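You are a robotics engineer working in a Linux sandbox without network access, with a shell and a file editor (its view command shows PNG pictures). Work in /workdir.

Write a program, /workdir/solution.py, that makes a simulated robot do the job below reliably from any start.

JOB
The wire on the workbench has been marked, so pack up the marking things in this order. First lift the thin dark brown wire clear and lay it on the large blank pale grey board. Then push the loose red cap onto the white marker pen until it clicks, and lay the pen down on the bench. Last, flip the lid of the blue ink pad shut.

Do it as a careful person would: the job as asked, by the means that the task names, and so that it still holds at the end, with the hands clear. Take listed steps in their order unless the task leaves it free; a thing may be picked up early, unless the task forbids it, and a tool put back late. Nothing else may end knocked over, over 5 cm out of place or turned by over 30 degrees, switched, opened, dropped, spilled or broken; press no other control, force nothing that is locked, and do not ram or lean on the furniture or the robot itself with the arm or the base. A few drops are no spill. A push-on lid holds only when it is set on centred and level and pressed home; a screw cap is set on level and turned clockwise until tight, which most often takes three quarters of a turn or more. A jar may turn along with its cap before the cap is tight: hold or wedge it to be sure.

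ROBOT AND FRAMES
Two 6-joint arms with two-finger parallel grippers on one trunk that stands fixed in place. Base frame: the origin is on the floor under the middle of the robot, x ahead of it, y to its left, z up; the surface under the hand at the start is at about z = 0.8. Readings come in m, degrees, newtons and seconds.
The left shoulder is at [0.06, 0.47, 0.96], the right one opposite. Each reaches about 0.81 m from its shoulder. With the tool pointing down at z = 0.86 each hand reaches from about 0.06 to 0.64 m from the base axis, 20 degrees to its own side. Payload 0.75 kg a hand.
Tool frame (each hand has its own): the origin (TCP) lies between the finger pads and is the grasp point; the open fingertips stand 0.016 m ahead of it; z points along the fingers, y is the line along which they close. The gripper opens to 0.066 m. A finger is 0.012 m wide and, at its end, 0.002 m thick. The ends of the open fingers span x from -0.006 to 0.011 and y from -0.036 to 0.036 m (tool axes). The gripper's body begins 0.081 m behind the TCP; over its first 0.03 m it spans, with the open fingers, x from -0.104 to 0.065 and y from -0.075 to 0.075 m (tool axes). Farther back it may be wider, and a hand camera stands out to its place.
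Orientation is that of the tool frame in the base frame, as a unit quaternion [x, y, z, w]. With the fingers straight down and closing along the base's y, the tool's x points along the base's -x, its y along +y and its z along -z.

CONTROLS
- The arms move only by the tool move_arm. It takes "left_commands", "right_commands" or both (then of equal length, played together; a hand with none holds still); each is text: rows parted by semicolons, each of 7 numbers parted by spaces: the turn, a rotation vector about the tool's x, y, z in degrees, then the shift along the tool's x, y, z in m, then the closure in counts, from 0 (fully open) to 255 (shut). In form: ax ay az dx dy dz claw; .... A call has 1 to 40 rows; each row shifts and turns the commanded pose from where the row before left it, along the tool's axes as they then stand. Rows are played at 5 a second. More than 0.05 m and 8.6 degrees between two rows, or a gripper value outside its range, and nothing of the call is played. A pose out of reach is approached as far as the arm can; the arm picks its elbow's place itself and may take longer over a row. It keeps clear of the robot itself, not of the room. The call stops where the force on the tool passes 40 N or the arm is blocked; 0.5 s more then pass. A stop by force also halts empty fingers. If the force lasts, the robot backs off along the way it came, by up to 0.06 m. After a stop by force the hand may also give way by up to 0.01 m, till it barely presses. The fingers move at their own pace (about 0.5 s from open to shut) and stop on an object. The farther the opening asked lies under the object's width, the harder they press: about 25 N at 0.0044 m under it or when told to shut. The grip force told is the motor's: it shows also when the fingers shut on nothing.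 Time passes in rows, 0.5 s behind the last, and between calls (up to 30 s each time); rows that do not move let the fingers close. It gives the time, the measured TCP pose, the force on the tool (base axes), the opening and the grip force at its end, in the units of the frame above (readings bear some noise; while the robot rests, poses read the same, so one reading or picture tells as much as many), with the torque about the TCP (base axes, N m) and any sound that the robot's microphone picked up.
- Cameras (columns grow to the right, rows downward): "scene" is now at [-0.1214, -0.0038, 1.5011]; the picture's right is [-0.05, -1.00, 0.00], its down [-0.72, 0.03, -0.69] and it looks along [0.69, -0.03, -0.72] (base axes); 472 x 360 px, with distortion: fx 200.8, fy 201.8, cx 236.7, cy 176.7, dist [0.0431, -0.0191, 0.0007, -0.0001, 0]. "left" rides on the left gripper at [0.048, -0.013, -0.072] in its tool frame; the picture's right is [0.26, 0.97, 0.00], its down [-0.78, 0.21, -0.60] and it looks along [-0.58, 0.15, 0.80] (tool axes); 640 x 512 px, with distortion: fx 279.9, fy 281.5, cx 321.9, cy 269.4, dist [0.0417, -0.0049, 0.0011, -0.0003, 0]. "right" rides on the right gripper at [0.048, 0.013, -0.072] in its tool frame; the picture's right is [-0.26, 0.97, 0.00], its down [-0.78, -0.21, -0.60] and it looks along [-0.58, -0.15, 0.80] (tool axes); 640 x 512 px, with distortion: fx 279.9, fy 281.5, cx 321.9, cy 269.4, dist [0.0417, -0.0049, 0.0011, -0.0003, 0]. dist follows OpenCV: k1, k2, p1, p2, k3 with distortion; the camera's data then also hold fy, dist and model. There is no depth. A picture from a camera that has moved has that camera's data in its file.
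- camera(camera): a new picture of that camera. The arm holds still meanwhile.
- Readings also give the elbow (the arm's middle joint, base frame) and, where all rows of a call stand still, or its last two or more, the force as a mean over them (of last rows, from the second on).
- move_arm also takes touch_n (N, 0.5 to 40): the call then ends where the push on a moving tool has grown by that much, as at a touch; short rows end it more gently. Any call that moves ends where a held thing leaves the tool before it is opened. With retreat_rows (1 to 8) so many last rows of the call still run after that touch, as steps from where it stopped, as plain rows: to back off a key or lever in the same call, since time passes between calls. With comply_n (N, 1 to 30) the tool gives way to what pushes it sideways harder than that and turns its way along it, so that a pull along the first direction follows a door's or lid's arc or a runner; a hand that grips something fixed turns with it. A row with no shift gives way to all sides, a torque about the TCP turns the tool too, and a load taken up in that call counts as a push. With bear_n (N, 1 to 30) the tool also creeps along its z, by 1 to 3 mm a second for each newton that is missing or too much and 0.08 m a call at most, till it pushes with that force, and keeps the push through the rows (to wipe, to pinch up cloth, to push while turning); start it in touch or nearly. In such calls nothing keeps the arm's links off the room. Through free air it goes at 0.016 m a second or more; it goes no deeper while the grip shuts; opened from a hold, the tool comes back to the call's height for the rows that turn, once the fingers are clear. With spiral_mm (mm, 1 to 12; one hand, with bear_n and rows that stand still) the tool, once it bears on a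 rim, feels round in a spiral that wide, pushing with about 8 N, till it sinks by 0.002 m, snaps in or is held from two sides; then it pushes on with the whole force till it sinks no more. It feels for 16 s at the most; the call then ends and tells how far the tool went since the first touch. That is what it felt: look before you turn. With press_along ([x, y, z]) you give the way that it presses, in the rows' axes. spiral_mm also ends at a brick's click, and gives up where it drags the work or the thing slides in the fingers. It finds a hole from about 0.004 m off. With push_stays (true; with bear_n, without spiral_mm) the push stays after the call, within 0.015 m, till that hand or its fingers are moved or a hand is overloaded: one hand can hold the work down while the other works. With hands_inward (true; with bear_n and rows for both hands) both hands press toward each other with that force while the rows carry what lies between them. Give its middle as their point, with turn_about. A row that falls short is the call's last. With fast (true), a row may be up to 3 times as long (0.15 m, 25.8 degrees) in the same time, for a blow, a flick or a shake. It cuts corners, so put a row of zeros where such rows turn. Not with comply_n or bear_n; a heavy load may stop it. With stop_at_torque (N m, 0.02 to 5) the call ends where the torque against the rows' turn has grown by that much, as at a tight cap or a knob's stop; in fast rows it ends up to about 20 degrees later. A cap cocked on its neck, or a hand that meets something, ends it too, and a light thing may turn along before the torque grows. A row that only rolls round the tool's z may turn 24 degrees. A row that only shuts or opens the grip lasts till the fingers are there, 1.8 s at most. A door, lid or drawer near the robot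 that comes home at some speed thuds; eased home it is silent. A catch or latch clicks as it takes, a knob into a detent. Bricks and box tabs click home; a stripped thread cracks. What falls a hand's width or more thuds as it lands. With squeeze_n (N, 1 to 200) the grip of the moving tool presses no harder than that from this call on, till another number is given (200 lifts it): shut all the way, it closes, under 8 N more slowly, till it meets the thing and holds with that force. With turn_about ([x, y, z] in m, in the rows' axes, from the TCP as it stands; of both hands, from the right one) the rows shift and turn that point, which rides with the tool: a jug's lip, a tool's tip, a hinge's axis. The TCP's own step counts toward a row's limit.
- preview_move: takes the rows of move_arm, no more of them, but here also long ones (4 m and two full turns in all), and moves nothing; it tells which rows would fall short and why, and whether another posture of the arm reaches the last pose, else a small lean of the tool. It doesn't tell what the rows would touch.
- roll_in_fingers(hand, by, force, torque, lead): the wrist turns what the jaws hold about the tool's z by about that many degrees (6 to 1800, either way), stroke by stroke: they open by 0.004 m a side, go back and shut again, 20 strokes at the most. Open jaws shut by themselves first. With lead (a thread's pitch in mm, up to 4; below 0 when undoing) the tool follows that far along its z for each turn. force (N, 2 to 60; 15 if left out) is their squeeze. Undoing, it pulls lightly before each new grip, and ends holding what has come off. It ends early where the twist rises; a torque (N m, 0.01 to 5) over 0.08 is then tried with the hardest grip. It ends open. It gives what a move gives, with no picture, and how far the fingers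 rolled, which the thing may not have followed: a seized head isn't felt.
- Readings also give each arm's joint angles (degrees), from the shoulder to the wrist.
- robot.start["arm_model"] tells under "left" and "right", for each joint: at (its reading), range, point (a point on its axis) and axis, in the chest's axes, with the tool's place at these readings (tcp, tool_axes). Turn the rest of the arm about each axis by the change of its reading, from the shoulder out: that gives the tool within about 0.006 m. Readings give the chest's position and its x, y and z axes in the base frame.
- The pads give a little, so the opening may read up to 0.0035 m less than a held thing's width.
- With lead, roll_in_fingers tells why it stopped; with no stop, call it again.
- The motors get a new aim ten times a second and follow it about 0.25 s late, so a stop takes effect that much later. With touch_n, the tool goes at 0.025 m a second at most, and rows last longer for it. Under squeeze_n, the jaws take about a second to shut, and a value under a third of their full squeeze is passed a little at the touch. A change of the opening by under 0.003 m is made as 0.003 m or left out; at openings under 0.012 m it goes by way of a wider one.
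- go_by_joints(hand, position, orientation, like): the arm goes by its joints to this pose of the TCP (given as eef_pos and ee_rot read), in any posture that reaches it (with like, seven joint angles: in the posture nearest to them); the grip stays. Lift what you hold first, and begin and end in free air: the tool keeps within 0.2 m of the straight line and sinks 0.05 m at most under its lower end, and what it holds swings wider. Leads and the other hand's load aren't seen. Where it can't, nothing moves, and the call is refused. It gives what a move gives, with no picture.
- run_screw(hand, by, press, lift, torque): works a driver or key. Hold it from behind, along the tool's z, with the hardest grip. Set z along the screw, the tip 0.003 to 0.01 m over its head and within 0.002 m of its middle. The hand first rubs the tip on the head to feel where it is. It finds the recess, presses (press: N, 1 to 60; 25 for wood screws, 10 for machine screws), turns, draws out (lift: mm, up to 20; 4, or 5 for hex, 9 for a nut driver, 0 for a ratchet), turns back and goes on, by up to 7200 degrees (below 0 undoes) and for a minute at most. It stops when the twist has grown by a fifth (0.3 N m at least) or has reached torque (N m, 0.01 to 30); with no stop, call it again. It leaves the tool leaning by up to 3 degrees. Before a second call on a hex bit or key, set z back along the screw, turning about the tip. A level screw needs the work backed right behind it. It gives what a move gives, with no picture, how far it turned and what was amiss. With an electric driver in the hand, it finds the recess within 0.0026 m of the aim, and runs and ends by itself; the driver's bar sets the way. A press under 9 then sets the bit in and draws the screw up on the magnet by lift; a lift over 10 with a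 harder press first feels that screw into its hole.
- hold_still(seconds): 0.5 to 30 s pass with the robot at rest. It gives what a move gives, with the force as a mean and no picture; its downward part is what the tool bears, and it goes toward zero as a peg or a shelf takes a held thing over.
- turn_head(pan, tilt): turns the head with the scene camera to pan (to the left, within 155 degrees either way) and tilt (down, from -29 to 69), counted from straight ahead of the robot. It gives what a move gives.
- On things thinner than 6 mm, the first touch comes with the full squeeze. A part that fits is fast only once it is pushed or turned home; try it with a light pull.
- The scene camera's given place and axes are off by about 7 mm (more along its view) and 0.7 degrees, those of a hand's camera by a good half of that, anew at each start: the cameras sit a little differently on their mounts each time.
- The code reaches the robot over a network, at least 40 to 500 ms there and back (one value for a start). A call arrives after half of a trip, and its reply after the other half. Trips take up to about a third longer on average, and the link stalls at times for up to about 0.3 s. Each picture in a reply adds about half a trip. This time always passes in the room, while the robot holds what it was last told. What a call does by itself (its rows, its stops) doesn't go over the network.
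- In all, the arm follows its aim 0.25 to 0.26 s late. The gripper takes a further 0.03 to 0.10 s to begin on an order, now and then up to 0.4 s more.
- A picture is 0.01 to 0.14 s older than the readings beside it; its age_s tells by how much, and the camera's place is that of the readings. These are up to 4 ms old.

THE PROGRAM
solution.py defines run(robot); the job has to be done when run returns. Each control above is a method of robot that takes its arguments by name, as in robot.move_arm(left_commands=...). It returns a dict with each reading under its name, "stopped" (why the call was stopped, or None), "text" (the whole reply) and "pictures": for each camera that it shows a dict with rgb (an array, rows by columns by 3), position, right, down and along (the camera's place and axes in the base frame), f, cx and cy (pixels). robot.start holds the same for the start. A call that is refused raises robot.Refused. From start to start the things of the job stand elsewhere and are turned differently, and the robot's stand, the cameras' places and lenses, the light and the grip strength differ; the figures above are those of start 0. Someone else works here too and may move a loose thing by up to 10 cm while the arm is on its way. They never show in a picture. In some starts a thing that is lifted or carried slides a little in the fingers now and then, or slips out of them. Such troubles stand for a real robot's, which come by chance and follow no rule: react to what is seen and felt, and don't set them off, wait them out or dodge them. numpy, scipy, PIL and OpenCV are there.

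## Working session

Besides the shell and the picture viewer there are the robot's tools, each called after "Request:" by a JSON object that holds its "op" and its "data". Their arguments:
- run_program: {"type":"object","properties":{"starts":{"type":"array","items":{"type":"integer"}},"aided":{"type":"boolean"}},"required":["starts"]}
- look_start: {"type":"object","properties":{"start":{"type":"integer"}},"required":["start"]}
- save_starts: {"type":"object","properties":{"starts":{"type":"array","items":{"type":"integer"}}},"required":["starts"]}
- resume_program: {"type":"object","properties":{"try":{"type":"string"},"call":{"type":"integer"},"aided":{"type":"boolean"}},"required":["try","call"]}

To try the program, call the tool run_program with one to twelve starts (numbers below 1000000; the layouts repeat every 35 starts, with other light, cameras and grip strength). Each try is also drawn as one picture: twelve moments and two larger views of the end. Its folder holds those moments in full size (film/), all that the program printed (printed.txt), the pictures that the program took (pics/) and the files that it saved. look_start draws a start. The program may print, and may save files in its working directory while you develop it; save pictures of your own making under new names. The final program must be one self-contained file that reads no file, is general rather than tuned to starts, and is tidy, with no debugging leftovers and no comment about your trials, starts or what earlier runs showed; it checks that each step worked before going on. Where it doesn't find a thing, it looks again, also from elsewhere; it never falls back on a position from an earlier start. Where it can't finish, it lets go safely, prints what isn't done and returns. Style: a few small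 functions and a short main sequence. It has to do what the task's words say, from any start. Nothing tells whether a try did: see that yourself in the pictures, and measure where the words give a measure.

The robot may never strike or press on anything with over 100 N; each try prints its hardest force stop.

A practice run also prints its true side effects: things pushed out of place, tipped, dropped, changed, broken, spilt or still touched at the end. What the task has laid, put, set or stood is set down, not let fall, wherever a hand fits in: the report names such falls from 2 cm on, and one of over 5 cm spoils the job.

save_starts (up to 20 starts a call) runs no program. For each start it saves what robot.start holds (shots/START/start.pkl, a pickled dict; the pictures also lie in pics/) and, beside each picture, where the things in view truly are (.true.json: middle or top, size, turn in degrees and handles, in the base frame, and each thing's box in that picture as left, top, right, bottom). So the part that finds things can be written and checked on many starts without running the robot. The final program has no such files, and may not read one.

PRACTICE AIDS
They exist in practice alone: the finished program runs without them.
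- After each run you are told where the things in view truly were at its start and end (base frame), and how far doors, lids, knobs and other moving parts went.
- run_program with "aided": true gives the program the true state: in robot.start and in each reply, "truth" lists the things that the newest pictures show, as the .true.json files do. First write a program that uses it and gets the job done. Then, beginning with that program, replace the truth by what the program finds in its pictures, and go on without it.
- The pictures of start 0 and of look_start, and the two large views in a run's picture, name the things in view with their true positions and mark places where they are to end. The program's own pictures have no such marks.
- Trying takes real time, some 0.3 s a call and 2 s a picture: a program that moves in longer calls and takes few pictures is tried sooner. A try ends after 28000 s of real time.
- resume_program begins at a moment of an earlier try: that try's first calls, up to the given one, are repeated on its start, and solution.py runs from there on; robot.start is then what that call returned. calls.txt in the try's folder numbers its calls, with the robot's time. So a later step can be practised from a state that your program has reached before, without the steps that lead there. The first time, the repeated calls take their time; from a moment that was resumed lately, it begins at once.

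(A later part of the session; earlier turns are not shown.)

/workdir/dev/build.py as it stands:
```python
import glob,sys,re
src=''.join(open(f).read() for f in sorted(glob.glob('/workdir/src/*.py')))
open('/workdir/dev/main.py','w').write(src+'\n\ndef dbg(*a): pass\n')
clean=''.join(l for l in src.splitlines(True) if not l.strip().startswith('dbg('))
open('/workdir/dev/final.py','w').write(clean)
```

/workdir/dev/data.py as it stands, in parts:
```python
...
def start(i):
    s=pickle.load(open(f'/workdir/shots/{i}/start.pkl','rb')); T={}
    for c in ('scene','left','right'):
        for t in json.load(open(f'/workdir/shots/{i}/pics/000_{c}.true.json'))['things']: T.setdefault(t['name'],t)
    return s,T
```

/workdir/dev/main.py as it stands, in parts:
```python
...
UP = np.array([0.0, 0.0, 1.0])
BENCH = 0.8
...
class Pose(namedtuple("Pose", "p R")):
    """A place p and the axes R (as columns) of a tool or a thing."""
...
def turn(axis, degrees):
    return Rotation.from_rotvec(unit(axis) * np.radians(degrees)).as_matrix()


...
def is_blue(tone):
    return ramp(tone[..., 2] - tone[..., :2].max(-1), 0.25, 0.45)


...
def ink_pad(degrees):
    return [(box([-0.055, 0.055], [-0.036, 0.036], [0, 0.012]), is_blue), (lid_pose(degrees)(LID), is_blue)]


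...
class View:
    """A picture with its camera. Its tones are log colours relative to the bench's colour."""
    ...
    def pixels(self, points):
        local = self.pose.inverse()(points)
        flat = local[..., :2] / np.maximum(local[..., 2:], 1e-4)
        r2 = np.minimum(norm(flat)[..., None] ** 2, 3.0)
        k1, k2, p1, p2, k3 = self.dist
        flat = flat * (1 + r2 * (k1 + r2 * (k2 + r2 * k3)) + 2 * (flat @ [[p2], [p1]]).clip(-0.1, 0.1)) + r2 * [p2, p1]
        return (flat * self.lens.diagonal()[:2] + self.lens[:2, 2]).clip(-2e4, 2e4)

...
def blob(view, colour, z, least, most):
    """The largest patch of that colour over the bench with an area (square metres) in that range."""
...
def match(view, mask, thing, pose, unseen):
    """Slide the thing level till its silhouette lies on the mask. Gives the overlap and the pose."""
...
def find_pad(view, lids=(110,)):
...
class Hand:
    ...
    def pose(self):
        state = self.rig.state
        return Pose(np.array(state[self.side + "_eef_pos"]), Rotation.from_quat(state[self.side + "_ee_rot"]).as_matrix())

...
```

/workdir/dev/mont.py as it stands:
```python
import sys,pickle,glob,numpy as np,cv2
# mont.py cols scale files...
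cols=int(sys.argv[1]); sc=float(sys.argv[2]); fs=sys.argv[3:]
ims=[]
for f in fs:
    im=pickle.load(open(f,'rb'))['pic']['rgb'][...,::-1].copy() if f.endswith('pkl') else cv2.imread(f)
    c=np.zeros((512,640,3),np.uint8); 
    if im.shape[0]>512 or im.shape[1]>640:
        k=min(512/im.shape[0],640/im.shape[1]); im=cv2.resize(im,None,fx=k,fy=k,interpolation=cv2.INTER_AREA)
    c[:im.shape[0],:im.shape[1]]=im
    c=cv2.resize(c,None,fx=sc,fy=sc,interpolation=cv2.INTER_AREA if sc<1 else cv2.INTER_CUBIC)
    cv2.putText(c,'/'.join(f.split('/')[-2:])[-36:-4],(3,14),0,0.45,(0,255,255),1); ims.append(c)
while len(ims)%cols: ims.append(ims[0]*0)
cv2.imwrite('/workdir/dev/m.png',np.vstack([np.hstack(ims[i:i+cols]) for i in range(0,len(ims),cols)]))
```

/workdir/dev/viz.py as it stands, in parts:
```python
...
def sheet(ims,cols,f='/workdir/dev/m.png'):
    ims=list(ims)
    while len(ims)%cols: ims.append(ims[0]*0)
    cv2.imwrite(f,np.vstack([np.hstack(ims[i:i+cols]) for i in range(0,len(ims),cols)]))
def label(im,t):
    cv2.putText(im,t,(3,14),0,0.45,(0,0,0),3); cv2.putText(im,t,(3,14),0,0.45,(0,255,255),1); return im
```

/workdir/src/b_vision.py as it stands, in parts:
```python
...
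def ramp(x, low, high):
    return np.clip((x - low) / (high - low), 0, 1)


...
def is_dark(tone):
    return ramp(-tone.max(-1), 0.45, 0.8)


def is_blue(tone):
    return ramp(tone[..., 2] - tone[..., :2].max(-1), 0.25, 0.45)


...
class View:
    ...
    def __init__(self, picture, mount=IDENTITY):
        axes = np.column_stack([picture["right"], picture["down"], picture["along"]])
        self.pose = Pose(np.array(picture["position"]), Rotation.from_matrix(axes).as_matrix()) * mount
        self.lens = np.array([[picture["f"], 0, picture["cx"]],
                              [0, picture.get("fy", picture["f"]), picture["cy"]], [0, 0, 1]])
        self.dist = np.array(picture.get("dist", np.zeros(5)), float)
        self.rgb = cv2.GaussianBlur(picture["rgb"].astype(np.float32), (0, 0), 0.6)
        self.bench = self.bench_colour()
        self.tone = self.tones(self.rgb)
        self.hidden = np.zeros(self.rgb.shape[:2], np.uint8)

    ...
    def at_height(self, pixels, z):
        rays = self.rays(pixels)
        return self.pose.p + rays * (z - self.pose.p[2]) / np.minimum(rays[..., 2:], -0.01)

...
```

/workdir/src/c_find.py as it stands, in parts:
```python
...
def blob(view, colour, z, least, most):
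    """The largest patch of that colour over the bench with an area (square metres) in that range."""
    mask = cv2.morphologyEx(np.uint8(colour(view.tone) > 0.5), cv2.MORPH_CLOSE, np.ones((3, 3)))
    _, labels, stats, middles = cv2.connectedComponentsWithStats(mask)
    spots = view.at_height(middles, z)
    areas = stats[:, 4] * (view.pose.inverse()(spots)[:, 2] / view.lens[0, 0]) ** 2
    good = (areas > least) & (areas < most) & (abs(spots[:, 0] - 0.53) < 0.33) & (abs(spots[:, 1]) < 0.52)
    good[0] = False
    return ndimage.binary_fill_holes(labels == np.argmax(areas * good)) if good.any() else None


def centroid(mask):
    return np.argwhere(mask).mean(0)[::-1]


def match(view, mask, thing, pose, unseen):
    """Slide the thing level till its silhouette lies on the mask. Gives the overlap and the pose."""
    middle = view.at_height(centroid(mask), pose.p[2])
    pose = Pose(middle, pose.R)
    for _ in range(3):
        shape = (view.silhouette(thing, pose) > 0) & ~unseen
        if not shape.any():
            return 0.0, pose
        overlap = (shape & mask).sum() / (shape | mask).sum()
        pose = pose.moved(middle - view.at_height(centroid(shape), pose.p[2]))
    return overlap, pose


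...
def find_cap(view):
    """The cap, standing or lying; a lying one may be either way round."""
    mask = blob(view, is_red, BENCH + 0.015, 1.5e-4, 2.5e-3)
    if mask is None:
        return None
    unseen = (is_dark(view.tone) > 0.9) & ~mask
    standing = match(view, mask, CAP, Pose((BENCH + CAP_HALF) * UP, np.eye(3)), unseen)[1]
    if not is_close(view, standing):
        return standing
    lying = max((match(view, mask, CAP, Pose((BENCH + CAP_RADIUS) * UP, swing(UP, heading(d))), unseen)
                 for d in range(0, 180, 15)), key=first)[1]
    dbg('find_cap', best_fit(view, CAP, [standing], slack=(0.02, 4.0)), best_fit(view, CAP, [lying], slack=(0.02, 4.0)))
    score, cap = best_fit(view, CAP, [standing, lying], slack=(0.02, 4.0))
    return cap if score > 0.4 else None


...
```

View /workdir/dev/m.png

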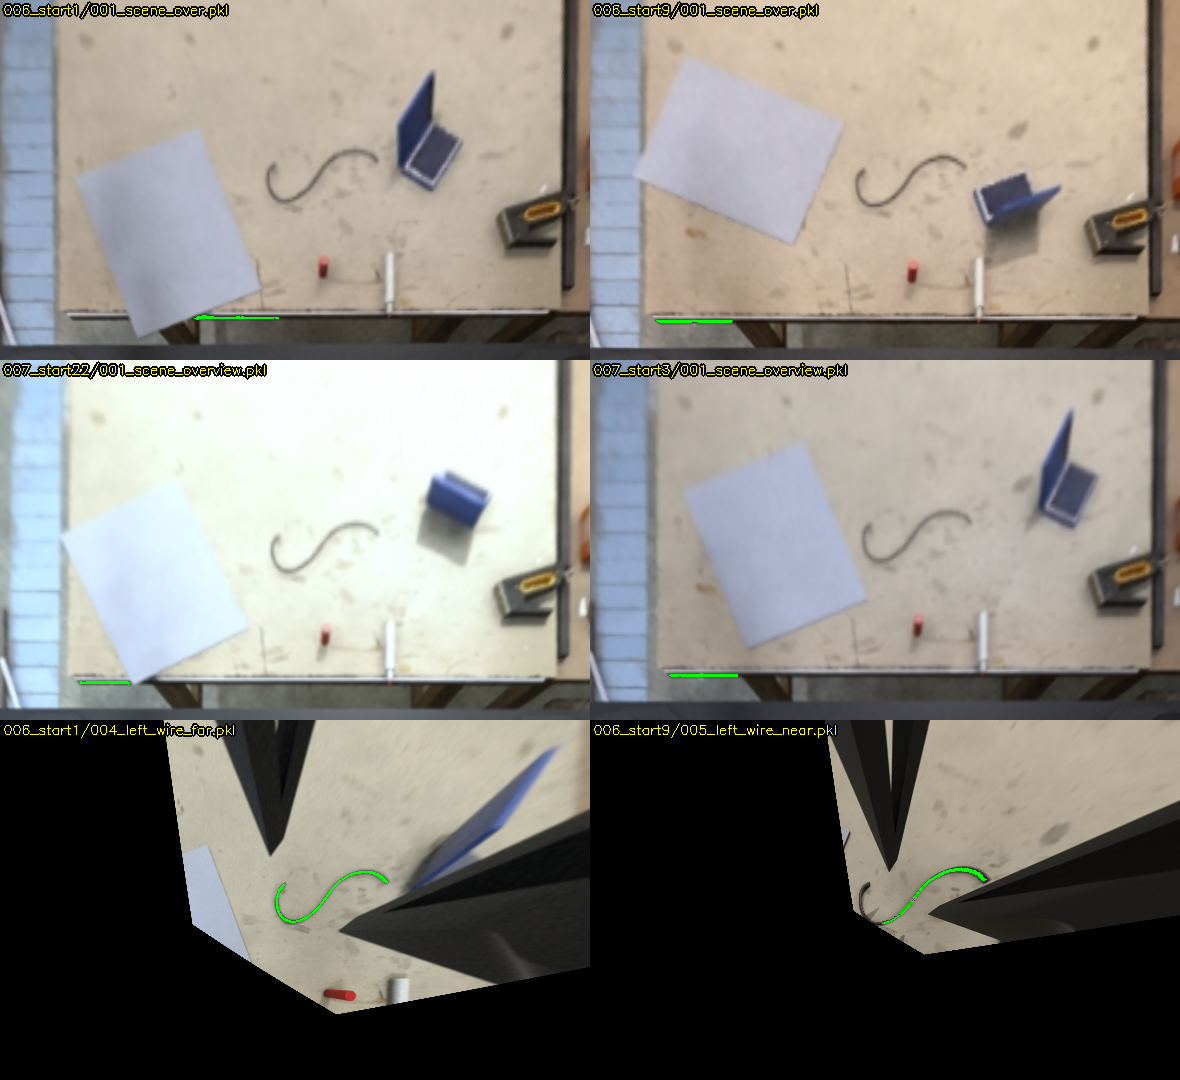

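```bash
cd /workdir; sed -n 1,200p runs/006_start1/solution.py | cut -c1-220; cut -c1-200 runs/006_start1/log.txt | tail -60; cat runs/006_start1/printed.txt | cut -c1-300
```

```text
import sys; sys.path.insert(0,'/workdir/dev')
from lib import *
def run(robot):
    b=Bot(robot); L,R=b.left,b.right
    PL,PR=np.array([.28,.5,1.02]),np.array([.28,-.5,1.02])
    L.jump(PL,attitude(0)); R.jump(PR,attitude(0)); b.call('turn_head',pan=0,tilt=48); b.look('scene','over'); L.look('park'); R.look('park')
    w=np.array(b.truth['brown wire']['centre']); bd=np.array(b.truth['blank backing board']['centre'])
    g=w+[-.012,.005,0]; h=bearing('left',g); lean=least_lean('left',g+[0,0,.012],h); A=attitude(h,lean); log('lean',lean)
    L.jump(g+[0,0,.16]-.15*heading(h),attitude(h,25)); L.look('wire_far'); w=np.array(b.truth['brown wire']['centre']); g=w+[-.012,.005,0]
    L.go(g-.06*A[:,2],A,fix=1); L.look('wire_near'); L.show()
    L.claw=100
    L.go(g-.012*A[:,2]+[0,0,.008],A,fix=1); L.show()
    bear(L,2,8,along=[0,0,-1]); L.show('touch'); L.look('wire_touch')
    L.grip(0); L.show('grip'); L.look('wire_grip')
    L.go(L.p+[0,0,.05]); b.look('scene','lift'); b.tell('brown wire')
    L.go(L.p+[0,0,.13]-.03*heading(h)); L.show(); b.look('scene','lift'); L.look('wire_up'); b.tell('brown wire')
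    h=bearing('left',bd); A=attitude(h,max(10,least_lean('left',bd,h)))
    L.go(bd+[0,0,.18],A); L.go(bd+[0,0,.025],A,step=.02,fix=1); L.show(); b.look('scene','down'); b.tell('brown wire')
    L.grip(.03); L.go(L.p+[0,0,.12]); L.look('laid'); L.claw=0; L.go(PL,attitude(0)); b.look('scene','laid'); b.tell('brown wire')
    pad=np.array(b.truth['ink pad']['centre']); h=bearing('right',pad)
    R.jump(pad+[0,0,.2]-.12*heading(h),attitude(h,10)); R.look('pad')
    lid=b.truth['ink pad lid']; pv=np.array(lid['pivot']); pad=np.array(b.truth['ink pad']['centre']); f=unit((pad-pv)*[1,1,0])
    A=attitude(h,least_lean('right',pad+.08*heading(h)+[0,0,.1],h)); tip=.016*A[:,2]
    R.claw=255
    R.go(pv-.06*f+[0,0,.11]-tip,A); R.go(pv-.06*f+[0,0,.05]-tip,A,fix=1); R.look('behind'); b.tell('ink pad lid','ink pad')
    for a in (100,80,60,40,20):
        R.go(pv+.052*(np.cos(np.radians(a))*f+np.sin(np.radians(a))*UP)-tip,A,step=.008); R.show('arc%d'%a); b.look('scene','arc'); b.tell('ink pad lid','ink pad')
    bear(R,4,10,along=[0,0,-1]); R.show('press'); R.look('press'); b.tell('ink pad lid','ink pad')
    R.claw=0; R.go(pad+[0,0,.2]-.12*heading(h),attitude(h,10)); R.look('shut')
lean 28
 left t 9.8 [ 0.4954 -0.0098  0.8569] z [ 0.32  -0.351 -0.88 ] x [-0.592  0.651 -0.475] F [ 4.1 -3.4  4. ] open 0.066 grip 0.1 j [47.8, 48.5, 0.0, 57.2, -0.1, 45.9, 0.1]
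 left t 11.6 [ 0.5084 -0.0236  0.8208] z [ 0.315 -0.345 -0.884] x [-0.596  0.654 -0.467] F [-21.4  23.2   0.7] open 0.0399 grip 0.0 j [47.8, 56.8, 0.0, 48.1, -0.1, 47.4, 0.2]
touch left t 13.8 [ 0.5096 -0.0247  0.8197] z [ 0.319 -0.35  -0.881] x [-0.598  0.647 -0.473] F [-19.5  23.2   6.2] open 0.0399 grip 0.1 j [47.8, 57.1, 0.0, 47.8, -0.2, 46.9, 0.4]
grip left t 15.0 [ 0.5104 -0.0267  0.8194] z [ 0.328 -0.358 -0.875] x [-0.592  0.644 -0.485] F [ 11.3 -13.    8.3] open 0.0036 grip 32.7 j [47.9, 57.2, 0.0, 48.0, -0.3, 45.9, 0.5]
   truth {'name': 'brown wire', 'centre': [0.525, -0.022, 0.809], 'corners': [[0.545, -0.136, 0.802], [0.551, 0.056, 0.803], [0.492, 0.059, 0.808], [0.528, -0.15, 0.803]], 'top_z': 0.816}
 left t 17.7 [0.4846 0.0013 0.9652] z [ 0.296 -0.32  -0.9  ] x [-0.608  0.663 -0.436] F [-3.7  2.9 -8.7] open 0.0036 grip 32.9 j [47.9, 42.2, 0.0, 47.3, -0.3, 64.8, 0.4]
   truth {'name': 'brown wire', 'centre': [0.501, -0.006, 0.932], 'corners': [[0.57, -0.096, 0.998], [0.446, 0.059, 0.909], [0.446, 0.059, 0.909], [0.57, -0.096, 0.998]], 'top_z': 0.998}
 left t 23.4 [0.4073 0.2579 0.824 ] z [ 0.139 -0.089 -0.986] x [-0.842  0.514 -0.165] F [-3.6  3.5  5.6] open 0.0036 grip 33.1 j [31.3, 18.9, 0.0, 113.8, 0.3, 37.8, -0.3]
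   truth {'name': 'brown wire', 'centre': [0.418, 0.257, 0.825], 'corners': [[0.513, 0.219, 0.879], [0.336, 0.295, 0.832], [0.336, 0.295, 0.832], [0.512, 0.215, 0.858]], 'top_z': 0.879}
   truth {'name': 'brown wire', 'centre': [0.411, 0.233, 0.806], 'corners': [[0.514, 0.196, 0.805], [0.35, 0.289, 0.809], [0.326, 0.238, 0.806], [0.518, 0.165, 0.805]], 'top_z': 0.809}
   truth {'name': 'ink pad lid', 'centre': [0.581, -0.22, 0.84], 'handles': [[0.587, -0.211, 0.875]], 'moves': 'turns', 'axis': [-0.84, 0.54, 0.0], 'pivot': [0.572, -0.235, 0.808], 'now': 110.1, 'shut
   truth {'name': 'ink pad', 'centre': [0.552, -0.266, 0.807], 'yaw': -33.0, 'tilt': 0, 'foot_top_z': [0.8, 0.814]}
arc100 right t 36.0 [ 0.5747 -0.2262  0.8778] z [ 0.225  0.092 -0.97 ] x [-0.895 -0.374 -0.243] F [23.  12.1 -1.7] open 0.0 grip 25.5 j [25.6, 38.6, 0.0, 68.1, -1.0, 59.4, 3.3]
   truth {'name': 'ink pad lid', 'centre': [0.57, -0.239, 0.845], 'handles': [[0.564, -0.248, 0.88]], 'moves': 'turns', 'axis': [-0.84, 0.54, 0.0], 'pivot': [0.571, -0.237, 0.808], 'now': 76.1, 'shut_
   truth {'name': 'ink pad', 'centre': [0.551, -0.267, 0.807], 'yaw': -33.0, 'tilt': 0, 'foot_top_z': [0.8, 0.814]}
arc80 right t 37.3 [ 0.5641 -0.2418  0.8748] z [ 0.223  0.097 -0.97 ] x [-0.895 -0.373 -0.244] F [21.6 10.6 -1.7] open 0.0 grip 24.9 j [24.5, 35.5, 0.0, 74.3, -0.3, 56.2, 1.9]
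   truth {'name': 'ink pad lid', 'centre': [0.565, -0.246, 0.843], 'handles': [[0.554, -0.263, 0.874]], 'moves': 'turns', 'axis': [-0.84, 0.54, 0.0], 'pivot': [0.571, -0.237, 0.808], 'now': 61.8, 'shu
   truth {'name': 'ink pad', 'centre': [0.551, -0.267, 0.807], 'yaw': -33.0, 'tilt': 0, 'foot_top_z': [0.8, 0.814]}
arc60 right t 38.5 [ 0.5558 -0.2564  0.8693] z [ 0.224  0.096 -0.97 ] x [-0.894 -0.375 -0.243] F [20.1  8.9 -2.1] open 0.0 grip 24.9 j [23.3, 33.3, 0.0, 79.2, 0.0, 53.4, 0.5]
   truth {'name': 'ink pad lid', 'centre': [0.559, -0.255, 0.838], 'handles': [[0.544, -0.278, 0.862]], 'moves': 'turns', 'axis': [-0.84, 0.54, 0.0], 'pivot': [0.571, -0.237, 0.808], 'now': 44.3, 'shu
   truth {'name': 'ink pad', 'centre': [0.551, -0.267, 0.807], 'yaw': -33.0, 'tilt': 0, 'foot_top_z': [0.8, 0.814]}
arc40 right t 39.8 [ 0.548  -0.2676  0.8579] z [ 0.224  0.096 -0.97 ] x [-0.894 -0.375 -0.243] F [19.2  8.7 -3.3] open 0.0 grip 25.1 j [22.5, 32.1, 0.0, 83.8, 0.2, 50.1, -0.5]
   truth {'name': 'ink pad lid', 'centre': [0.555, -0.262, 0.83], 'handles': [[0.536, -0.29, 0.843]], 'moves': 'turns', 'axis': [-0.84, 0.54, 0.0], 'pivot': [0.571, -0.237, 0.808], 'now': 25.9, 'shut_
   truth {'name': 'ink pad', 'centre': [0.551, -0.267, 0.807], 'yaw': -33.0, 'tilt': 0, 'foot_top_z': [0.8, 0.814]}
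arc20 right t 41.0 [ 0.5431 -0.2754  0.8428] z [ 0.227  0.096 -0.969] x [-0.893 -0.375 -0.247] F [16.3  7.9 -3. ] open 0.0 grip 25.2 j [21.8, 32.0, 0.0, 87.2, 0.5, 46.6, -1.3]
   truth {'name': 'ink pad lid', 'centre': [0.552, -0.266, 0.82], 'handles': [[0.532, -0.296, 0.822]], 'moves': 'turns', 'axis': [-0.84, 0.54, 0.0], 'pivot': [0.571, -0.237, 0.808], 'now': 8.2, 'shut_
   truth {'name': 'ink pad', 'centre': [0.551, -0.267, 0.807], 'yaw': -33.0, 'tilt': 0, 'foot_top_z': [0.8, 0.814]}
press right t 43.6 [ 0.5478 -0.2741  0.8349] z [ 0.262  0.112 -0.959] x [-0.883 -0.372 -0.285] F [-0.2  0.3  8.6] open 0.0 grip 24.9 j [21.7, 32.6, 0.0, 88.5, 0.6, 42.4, -1.5]
   truth {'name': 'ink pad lid', 'centre': [0.551, -0.267, 0.814], 'handles': [[0.532, -0.298, 0.812]], 'moves': 'turns', 'axis': [-0.84, 0.54, 0.0], 'pivot': [0.571, -0.237, 0.808], 'now': -0.0, 'shu
   truth {'name': 'ink pad', 'centre': [0.551, -0.267, 0.807], 'yaw': -33.0, 'tilt': 0, 'foot_top_z': [0.8, 0.814]}
   >> heard: thud
```

```bash
cd /workdir; cut -c1-200 runs/006_start9/log.txt | tail -75 | grep -v PIC; python3 dev/mont.py 4 0.5 runs/006_start1/014* runs/006_start1/015* runs/006_start1/021* runs/006_start1/022* runs/006_start9/014* runs/006_start9/015* runs/006_start9/021* runs/006_start9/022*
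```

```text
lean 28
 left t 11.1 [ 0.495  -0.0079  0.8552] z [ 0.318 -0.345 -0.883] x [-0.592  0.655 -0.469] F [-11.7  13.8  -0.1] open 0.066 grip 0.1 j [47.8, 48.5, 0.0, 57.6, -0.3, 46.0, 0.1]
 left t 13.4 [ 0.5082 -0.0242  0.8228] z [ 0.318 -0.346 -0.883] x [-0.594  0.653 -0.47 ] F [-19.   19.6   2.6] open 0.04 grip 0.1 j [47.9, 56.6, 0.0, 48.2, -0.2, 47.2, 0.3]
touch left t 15.7 [ 0.509  -0.0262  0.8228] z [ 0.322 -0.355 -0.878] x [-0.589  0.651 -0.479] F [-3.9  2.6  8.1] open 0.0398 grip 0.1 j [47.8, 56.7, 0.0, 48.1, 0.1, 46.6, -0.2]
grip left t 17.1 [ 0.5095 -0.0259  0.8226] z [ 0.322 -0.355 -0.878] x [-0.588  0.651 -0.479] F [-1.3  1.6  7.1] open 0.0035 grip 27.5 j [47.8, 56.7, 0.0, 48.1, 0.1, 46.5, -0.2]
   truth {'name': 'brown wire', 'centre': [0.523, -0.023, 0.808], 'corners': [[0.541, -0.145, 0.803], [0.546, 0.056, 0.803], [0.487, 0.057, 0.807], [0.532, -0.152, 0.805]], 'top_z': 0.815}
 left t 20.4 [0.4841 0.0024 0.9678] z [ 0.291 -0.324 -0.9  ] x [-0.603  0.668 -0.435] F [ 0.5 -0.6 -7.6] open 0.0035 grip 26.9 j [47.8, 41.8, 0.0, 47.6, 0.1, 64.9, -0.2]
   truth {'name': 'brown wire', 'centre': [0.498, -0.007, 0.933], 'corners': [[0.572, -0.093, 0.999], [0.44, 0.055, 0.91], [0.44, 0.055, 0.91], [0.572, -0.093, 0.999]], 'top_z': 0.999}
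 left t 27.3 [0.5837 0.2894 0.8258] z [ 0.169 -0.054 -0.984] x [-0.932  0.316 -0.177] F [ 3.9 -0.2  6.1] open 0.0035 grip 26.6 j [19.1, 41.8, 0.0, 72.1, -0.2, 56.0, 0.3]
   truth {'name': 'brown wire', 'centre': [0.592, 0.286, 0.811], 'corners': [[0.697, 0.315, 0.805], [0.704, 0.346, 0.806], [0.504, 0.28, 0.823], [0.52, 0.235, 0.807]], 'top_z': 0.824}
   truth {'name': 'brown wire', 'centre': [0.591, 0.286, 0.806], 'corners': [[0.696, 0.314, 0.805], [0.703, 0.345, 0.805], [0.501, 0.28, 0.806], [0.519, 0.233, 0.806]], 'top_z': 0.809}
   truth {'name': 'ink pad lid', 'centre': [0.435, -0.253, 0.84], 'handles': [[0.425, -0.257, 0.875]], 'moves': 'turns', 'axis': [0.35, -0.94, 0.0], 'pivot': [0.452, -0.247, 0.808], 'now': 110.1, 'shu
   truth {'name': 'ink pad', 'centre': [0.486, -0.234, 0.807], 'yaw': 110.0, 'tilt': 0, 'foot_top_z': [0.8, 0.814]}
arc100 right t 41.8 [ 0.4393 -0.2519  0.8727] z [ 0.021  0.014 -1.   ] x [-0.875 -0.484 -0.025] F [-14.   -8.6   0.2] open 0.0 grip 21.2 j [29.9, 22.2, 0.0, 96.2, 0.1, 60.1, 0.8]
   truth {'name': 'ink pad lid', 'centre': [0.459, -0.244, 0.842], 'handles': [[0.454, -0.246, 0.878]], 'moves': 'turns', 'axis': [0.37, -0.93, 0.0], 'pivot': [0.472, -0.239, 0.808], 'now': 103.1, 'sh
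   truth {'name': 'ink pad', 'centre': [0.506, -0.226, 0.807], 'yaw': 112.0, 'tilt': 0, 'foot_top_z': [0.8, 0.814]}
arc80 right t 43.3 [ 0.4616 -0.2437  0.8771] z [ 0.034  0.021 -0.999] x [-0.87  -0.491 -0.04 ] F [-14.9  -7.9   2. ] open 0.0 grip 21.3 j [29.4, 25.4, 0.0, 90.1, 0.1, 62.2, -0.1]
   truth {'name': 'ink pad lid', 'centre': [0.47, -0.24, 0.845], 'handles': [[0.476, -0.238, 0.881]], 'moves': 'turns', 'axis': [0.37, -0.93, 0.0], 'pivot': [0.473, -0.239, 0.808], 'now': 84.2, 'shut_
   truth {'name': 'ink pad', 'centre': [0.506, -0.226, 0.807], 'yaw': 112.0, 'tilt': 0, 'foot_top_z': [0.8, 0.814]}
arc60 right t 44.9 [ 0.4743 -0.2383  0.8663] z [ 0.03   0.012 -0.999] x [-0.873 -0.487 -0.032] F [-15.9  -8.7  -0.2] open 0.0 grip 20.9 j [29.3, 28.9, 0.0, 86.4, -0.2, 63.0, 0.1]
   truth {'name': 'ink pad lid', 'centre': [0.479, -0.237, 0.845], 'handles': [[0.492, -0.231, 0.878]], 'moves': 'turns', 'axis': [0.37, -0.93, 0.0], 'pivot': [0.473, -0.239, 0.808], 'now': 70.2, 'shu
   truth {'name': 'ink pad', 'centre': [0.506, -0.226, 0.807], 'yaw': 112.0, 'tilt': 0, 'foot_top_z': [0.8, 0.814]}
arc40 right t 46.5 [ 0.4885 -0.2331  0.8581] z [ 0.027  0.015 -1.   ] x [-0.876 -0.482 -0.031] F [-16.9  -8.5   0.4] open 0.0 grip 21.2 j [28.9, 32.3, 0.0, 82.1, -0.1, 64.0, 0.1]
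   truth {'name': 'ink pad lid', 'centre': [0.492, -0.231, 0.839], 'handles': [[0.517, -0.222, 0.863]], 'moves': 'turns', 'axis': [0.37, -0.93, 0.0], 'pivot': [0.473, -0.239, 0.808], 'now': 46.0, 'shu
   truth {'name': 'ink pad', 'centre': [0.506, -0.226, 0.807], 'yaw': 112.0, 'tilt': 0, 'foot_top_z': [0.8, 0.814]}
arc20 right t 48.1 [ 0.4965 -0.2303  0.8419] z [ 0.02   0.011 -1.   ] x [-0.877 -0.48  -0.023] F [-15.8  -7.9   2.9] open 0.0 grip 21.4 j [28.8, 35.4, 0.0, 79.9, 0.0, 63.4, 0.1]
   truth {'name': 'ink pad lid', 'centre': [0.503, -0.227, 0.825], 'handles': [[0.536, -0.214, 0.833]], 'moves': 'turns', 'axis': [0.37, -0.93, 0.0], 'pivot': [0.472, -0.239, 0.808], 'now': 16.7, 'shu
   truth {'name': 'ink pad', 'centre': [0.506, -0.226, 0.807], 'yaw': 112.0, 'tilt': 0, 'foot_top_z': [0.8, 0.814]}
press right t 51.0 [ 0.5021 -0.2273  0.8326] z [ 0.038  0.022 -0.999] x [-0.876 -0.48  -0.044] F [-3.4 -1.4  7.8] open 0.0 grip 21.5 j [28.7, 36.6, 0.0, 79.8, 0.1, 61.2, 0.0]
   truth {'name': 'ink pad lid', 'centre': [0.508, -0.225, 0.814], 'handles': [[0.542, -0.212, 0.812]], 'moves': 'turns', 'axis': [0.37, -0.93, 0.0], 'pivot': [0.474, -0.238, 0.808], 'now': -0.0, 'shu
   truth {'name': 'ink pad', 'centre': [0.508, -0.225, 0.807], 'yaw': 112.0, 'tilt': 0, 'foot_top_z': [0.8, 0.814]}
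```

View /workdir/dev/m.png

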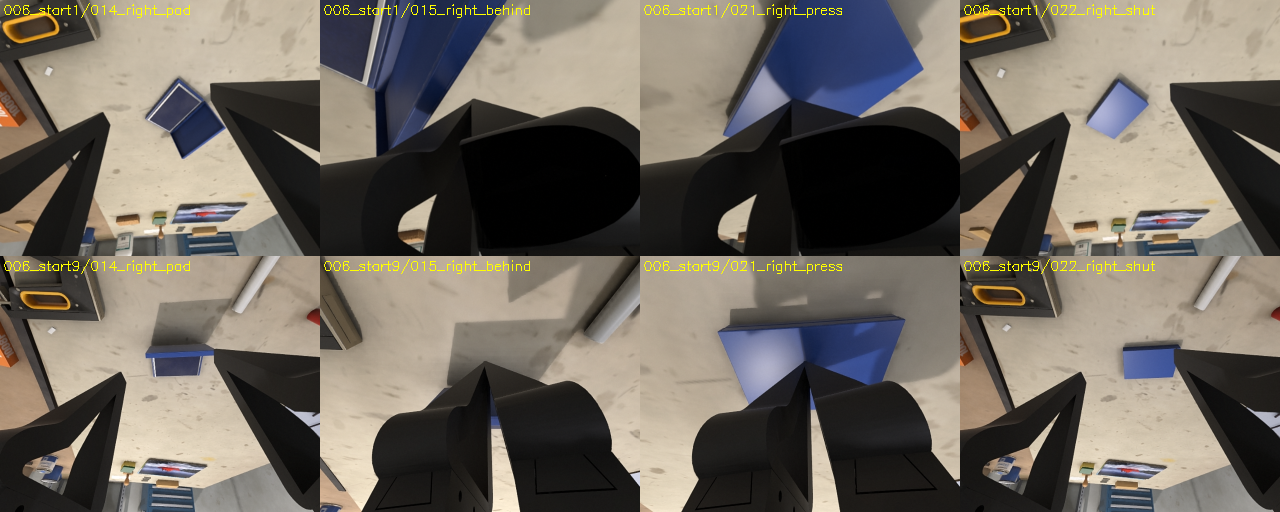

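```bash
cd /workdir/dev; cat > t_padmask.py <<'E'
from viz import *; from data import *
ims=[]
for i in (0,2,5,7,11,15,22,25,28,31):
    s,T=start(i)
    for c in ('scene','right'):
        v=View(s['pictures'][c]); P=Pose(np.r_[T['ink pad']['centre'][:2],BENCH],turn(UP,T['ink pad']['yaw']))
        uv=np.vstack([v.pixels(P(part)) for part,_ in ink_pad(110)]); lo,hi=uv.min(0)-10,uv.max(0)+10; c0=(lo+hi)/2; k=150/(hi-lo).max()
        A=np.array([[k,0,75-k*c0[0]],[0,k,75-k*c0[1]]])
        w=lambda im: cv2.warpAffine(im.clip(0,255).astype(np.uint8),A,(150,150))
        a=w(v.rgb[...,::-1]); b=cv2.applyColorMap(w((v.tone[...,2]-v.tone[...,:2].max(-1))*400),cv2.COLORMAP_JET)
        for part,_ in ink_pad(110):
            h=cv2.convexHull(np.int32((v.pixels(P(part))*k+A[:,2])*8)); cv2.polylines(b,[h],True,(255,255,255),1,shift=3)
        ims+=[label(a,str(i)),b]
sheet(ims,8)
E
python3 t_padmask.py
```

```text
(no output)
```

View /workdir/dev/m.png

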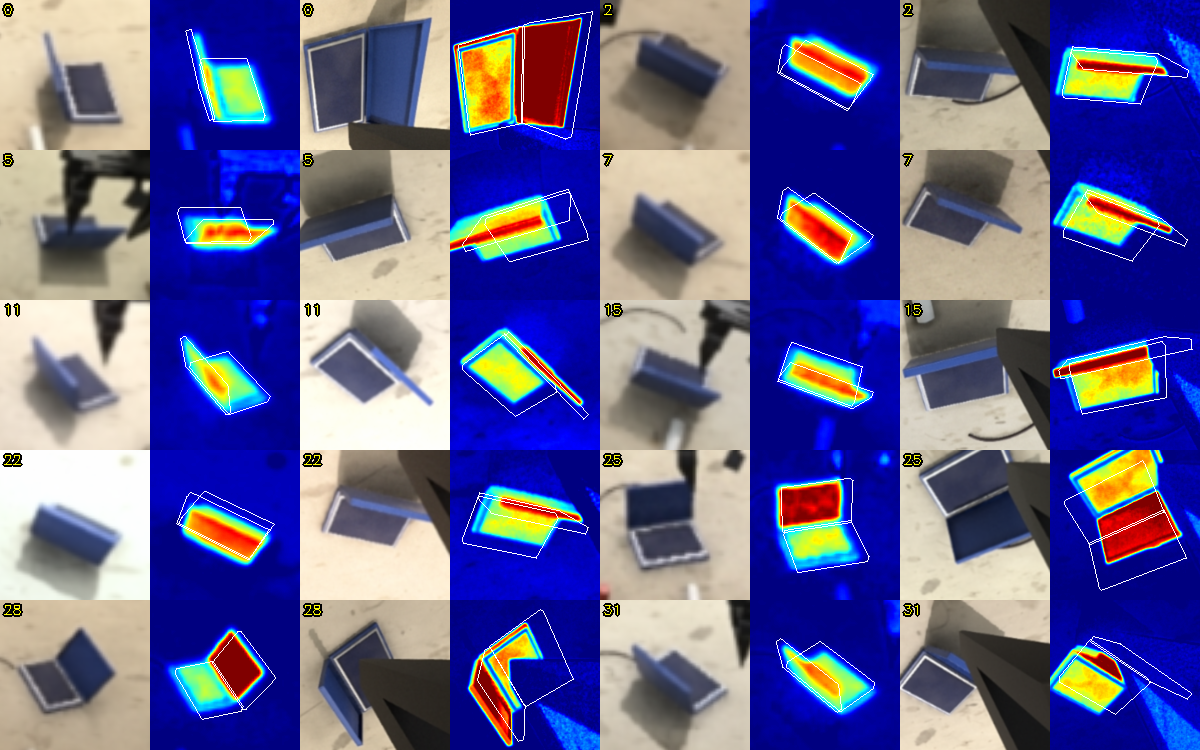

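```bash
cd /workdir; python3 - <<'E'
import re
p='src/b_vision.py'; s=open(p).read()
s=s.replace("""    return ramp(tone[..., 2] - tone[..., :2].max(-1), 0.25, 0.45)
""","""    least = np.interp(tone[..., 2], [-1.4, -0.7, -0.2, 0.0], [0.32, 0.17, 0.17, 0.35])
    return ramp(tone[..., 2] - tone[..., :2].max(-1) - least, -0.06, 0.06) * (tone[..., 0] < -0.3)
""")
open(p,'w').write(s)
E
cd dev; python3 build.py; cat > t_pad.py <<'E'
from viz import *; from data import *
import time
wrap=lambda a,m:(a+m/2)%m-m/2
ims=[]
for i in range(35):
    s,T=start(i); out='%2d'%i
    for c in ('scene','right'):
        v=View(s['pictures'][c]); t=time.time(); mask=blob(v,is_blue,BENCH+.02,1.5e-3,.025)
        if mask is None: out+=' | none'; continue
        unseen=(is_dark(v.tone)>.9)&~mask
        sc=np.array([match(v,mask,ink_pad(110),Pose(BENCH*UP,turn(UP,d)),unseen)[0] for d in range(0,360,10)])
        e=abs(wrap(np.arange(0,360,10)-T['ink pad']['yaw'],360))
        out+=' | err %3.0f good %.2f bad %.2f %.1fs'%(e[sc.argmax()],sc[e<15].max(),sc[e>35].max(),time.time()-t)
    print(out)
E
python3 t_pad.py
```

```text
 0 | err   1 good 0.79 bad 0.70 0.1s | err   1 good 0.89 bad 0.79 0.1s
 1 | err   3 good 0.87 bad 0.64 0.1s | err 177 good 0.22 bad 0.38 0.1s
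 2 | err   0 good 0.86 bad 0.68 0.1s | err  10 good 0.86 bad 0.67 0.1s
 3 | err   6 good 0.76 bad 0.63 0.1s | err   6 good 0.93 bad 0.63 0.1s
 4 | err  13 good 0.76 bad 0.64 0.1s | err   7 good 0.81 bad 0.67 0.1s
 5 | err  22 good 0.74 bad 0.74 0.1s | err   2 good 0.84 bad 0.73 0.1s
 6 | err   1 good 0.82 bad 0.65 0.1s | err   1 good 0.83 bad 0.73 0.1s
 7 | err  19 good 0.80 bad 0.70 0.1s | err  11 good 0.80 bad 0.73 0.1s
 8 | err  12 good 0.79 bad 0.73 0.1s | err   8 good 0.85 bad 0.76 0.1s
 9 | err  10 good 0.83 bad 0.71 0.1s | err   0 good 0.85 bad 0.70 0.1s
10 | err  13 good 0.80 bad 0.79 0.1s | err   3 good 0.91 bad 0.81 0.1s
11 | err  16 good 0.75 bad 0.70 0.1s | err  54 good 0.46 bad 0.48 0.1s
12 | err   8 good 0.74 bad 0.64 0.1s | err   2 good 0.81 bad 0.74 0.1s
13 | err   0 good 0.83 bad 0.69 0.1s | err  10 good 0.83 bad 0.69 0.1s
14 | err   0 good 0.83 bad 0.69 0.1s | err   0 good 0.93 bad 0.70 0.1s
15 | err  10 good 0.77 bad 0.70 0.1s | err   0 good 0.86 bad 0.81 0.1s
16 | err   1 good 0.81 bad 0.66 0.1s | err   1 good 0.87 bad 0.77 0.1s
17 | err  10 good 0.80 bad 0.64 0.1s | err  10 good 0.82 bad 0.71 0.1s
18 | err   2 good 0.71 bad 0.61 0.1s | err   8 good 0.84 bad 0.67 0.1s
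19 | err   9 good 0.73 bad 0.67 0.1s | err   1 good 0.84 bad 0.71 0.1s
20 | err   4 good 0.76 bad 0.63 0.1s | err   4 good 0.90 bad 0.74 0.1s
21 | err  17 good 0.75 bad 0.72 0.1s | err   7 good 0.78 bad 0.64 0.1s
22 | err   9 good 0.82 bad 0.65 0.1s | err   1 good 0.82 bad 0.77 0.1s
23 | err   2 good 0.82 bad 0.69 0.1s | err   8 good 0.86 bad 0.77 0.1s
24 | err   5 good 0.85 bad 0.68 0.1s | err   5 good 0.84 bad 0.66 0.1s
25 | err   6 good 0.84 bad 0.69 0.1s | err   4 good 0.81 bad 0.79 0.1s
26 | err   4 good 0.73 bad 0.71 0.1s | err   4 good 0.89 bad 0.75 0.1s
27 | err   2 good 0.76 bad 0.63 0.1s | err   2 good 0.88 bad 0.76 0.1s
28 | err   3 good 0.84 bad 0.70 0.1s | err   3 good 0.84 bad 0.73 0.1s
29 | err  25 good 0.81 bad 0.71 0.1s | err   5 good 0.82 bad 0.67 0.1s
30 | err   1 good 0.81 bad 0.70 0.1s | err   1 good 0.83 bad 0.62 0.1s
31 | err  12 good 0.79 bad 0.73 0.1s | err   2 good 0.84 bad 0.77 0.1s
32 | err   6 good 0.84 bad 0.66 0.1s | err   4 good 0.86 bad 0.73 0.1s
33 | err   6 good 0.80 bad 0.69 0.1s | err   4 good 0.92 bad 0.68 0.1s
34 | err   0 good 0.72 bad 0.62 0.1s | err   0 good 0.84 bad 0.77 0.1s
```

```bash
cd /workdir/dev; cat > t_padmask.py <<'E'
from viz import *; from data import *
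ims=[]
for i in (1,4,5,7,10,11,15,21,25,26,29,31):
    s,T=start(i)
    for c in ('scene','right'):
        v=View(s['pictures'][c]); pad=find_pad(v); P=pad.pose if pad else Pose(np.r_[T['ink pad']['centre'][:2],BENCH],turn(UP,T['ink pad']['yaw']))
        mask=blob(v,is_blue,BENCH+.02,1.5e-3,.025)
        uv=np.vstack([v.pixels(P(part)) for part,_ in ink_pad(110)]); lo,hi=uv.min(0)-10,uv.max(0)+10; c0=(lo+hi)/2; k=150/(hi-lo).max()
        A=np.array([[k,0,75-k*c0[0]],[0,k,75-k*c0[1]]])
        w=lambda im: cv2.warpAffine(im.clip(0,255).astype(np.uint8),A,(150,150))
        a=w(v.rgb[...,::-1]); b=w(np.dstack([mask*200,is_blue(v.tone)*100,(is_dark(v.tone)>.9)*100]))
        for part,_ in ink_pad(110):
            h=cv2.convexHull(np.int32((v.pixels(P(part))*k+A[:,2])*8)); cv2.polylines(b,[h],True,(255,255,255),1,shift=3)
        ims+=[label(a,str(i)),b]
sheet(ims,8)
E
python3 t_padmask.py
```

```text
(no output)
```

View /workdir/dev/m.png

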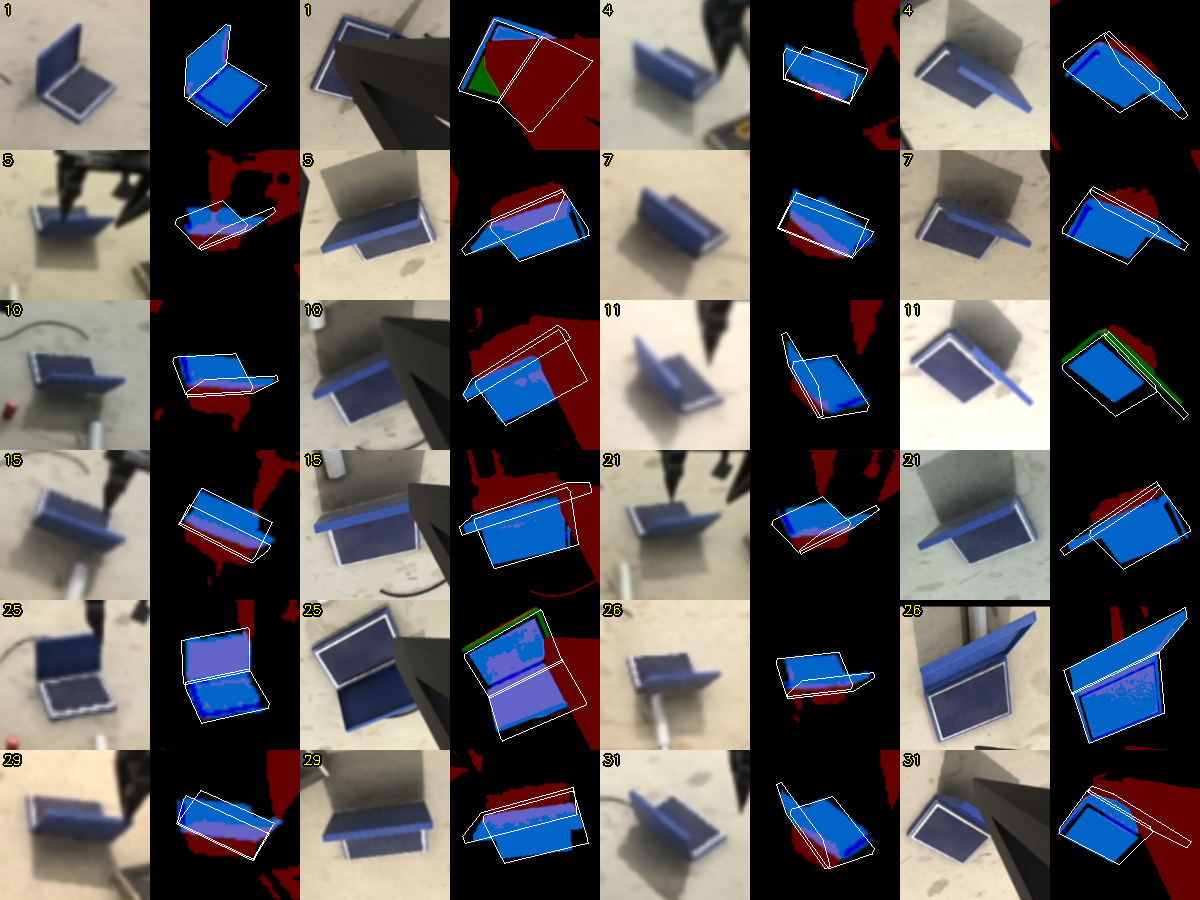

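```bash
cd /workdir; python3 - <<'E'
p='src/c_find.py'; s=open(p).read()
s=s.replace("""    mask = cv2.morphologyEx(np.uint8(colour(view.tone) > 0.5), cv2.MORPH_CLOSE, np.ones((3, 3)))
""","""    seam = int(0.006 * view.lens[0, 0] / max(view.pose.p[2] - BENCH, 0.2)) | 1
    mask = cv2.morphologyEx(np.uint8(colour(view.tone) > 0.5), cv2.MORPH_CLOSE, np.ones((seam + 2,) * 2))
""")
s=s.replace("def match(view, mask, thing, pose, unseen):","def match(view, mask, thing, pose):")
s=s.replace("""    middle = view.at_height(centroid(mask), pose.p[2])
""","""    middle = view.at_height(centroid(mask), pose.p[2])
    unseen = view.gripper & ~mask
""")
s=s.replace("    unseen = (is_dark(view.tone) > 0.9) & ~mask\n    standing","    standing")
s=s.replace("    unseen = (is_dark(view.tone) > 0.9) & ~mask\n","")
s=s.replace(", unseen)",")")
open(p,'w').write(s)
p='src/b_vision.py'; s=open(p).read()
s=s.replace("""        self.hidden = np""","""        self.gripper = self.tone.max(-1) < -1.1
        self.hidden = np""")
open(p,'w').write(s)
E
cd dev; python3 build.py; sed -i 's/,unseen)\[0\]/)[0]/' t_pad.py; cat > t_pad.py <<'E'
from viz import *; from data import *
import time
wrap=lambda a,m:(a+m/2)%m-m/2
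res={'scene':[],'right':[]}
for i in range(35):
    s,T=start(i)
    for c in res:
        v=View(s['pictures'][c]); mask=blob(v,is_blue,BENCH+.02,1.5e-3,.025)
        if mask is None: print(i,c,'none'); continue
        ds=np.arange(0,360,5)
        sc=np.array([match(v,mask,ink_pad(110),Pose(BENCH*UP,turn(UP,d)))[0] for d in ds])
        e=abs(wrap(ds-T['ink pad']['yaw'],360))
        res[c].append('%d:%.0f/%.0f/%.0f'%(i,e[sc.argmax()],100*sc[e<15].max(),100*sc[e>35].max()))
for c in res: print(c,' '.join(res[c]))
E
python3 t_pad.py
```

```text
scene 0:1/79/65 1:3/87/64 2:5/80/61 3:6/76/63 4:13/75/65 5:23/67/64 6:4/82/63 7:9/75/63 8:3/71/64 9:5/73/60 10:13/72/67 11:14/73/66 12:8/74/64 13:5/83/69 14:5/84/69 15:15/68/60 16:1/79/64 17:0/78/60 18:2/71/63 19:4/74/67 20:1/76/63 21:2/67/62 22:1/73/58 23:2/80/65 24:0/84/69 25:6/83/70 26:1/64/58 27:3/76/64 28:3/84/70 29:5/76/65 30:4/81/70 31:3/73/66 32:1/86/66 33:6/80/69 34:5/71/63
right 0:4/93/78 1:177/45/66 2:0/86/64 3:6/93/64 4:7/78/62 5:7/83/66 6:4/87/73 7:6/76/62 8:2/76/62 9:0/83/66 10:3/68/66 11:1/75/61 12:3/84/69 13:5/94/72 14:0/95/69 15:5/82/68 16:1/87/76 17:10/80/63 18:2/96/69 19:4/95/74 20:1/87/71 21:2/78/59 22:6/82/62 23:3/90/79 24:0/84/67 25:1/82/70 26:1/92/76 27:2/88/75 28:3/83/72 29:5/74/59 30:1/83/62 31:3/81/69 32:4/88/75 33:1/94/69 34:0/90/78
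```

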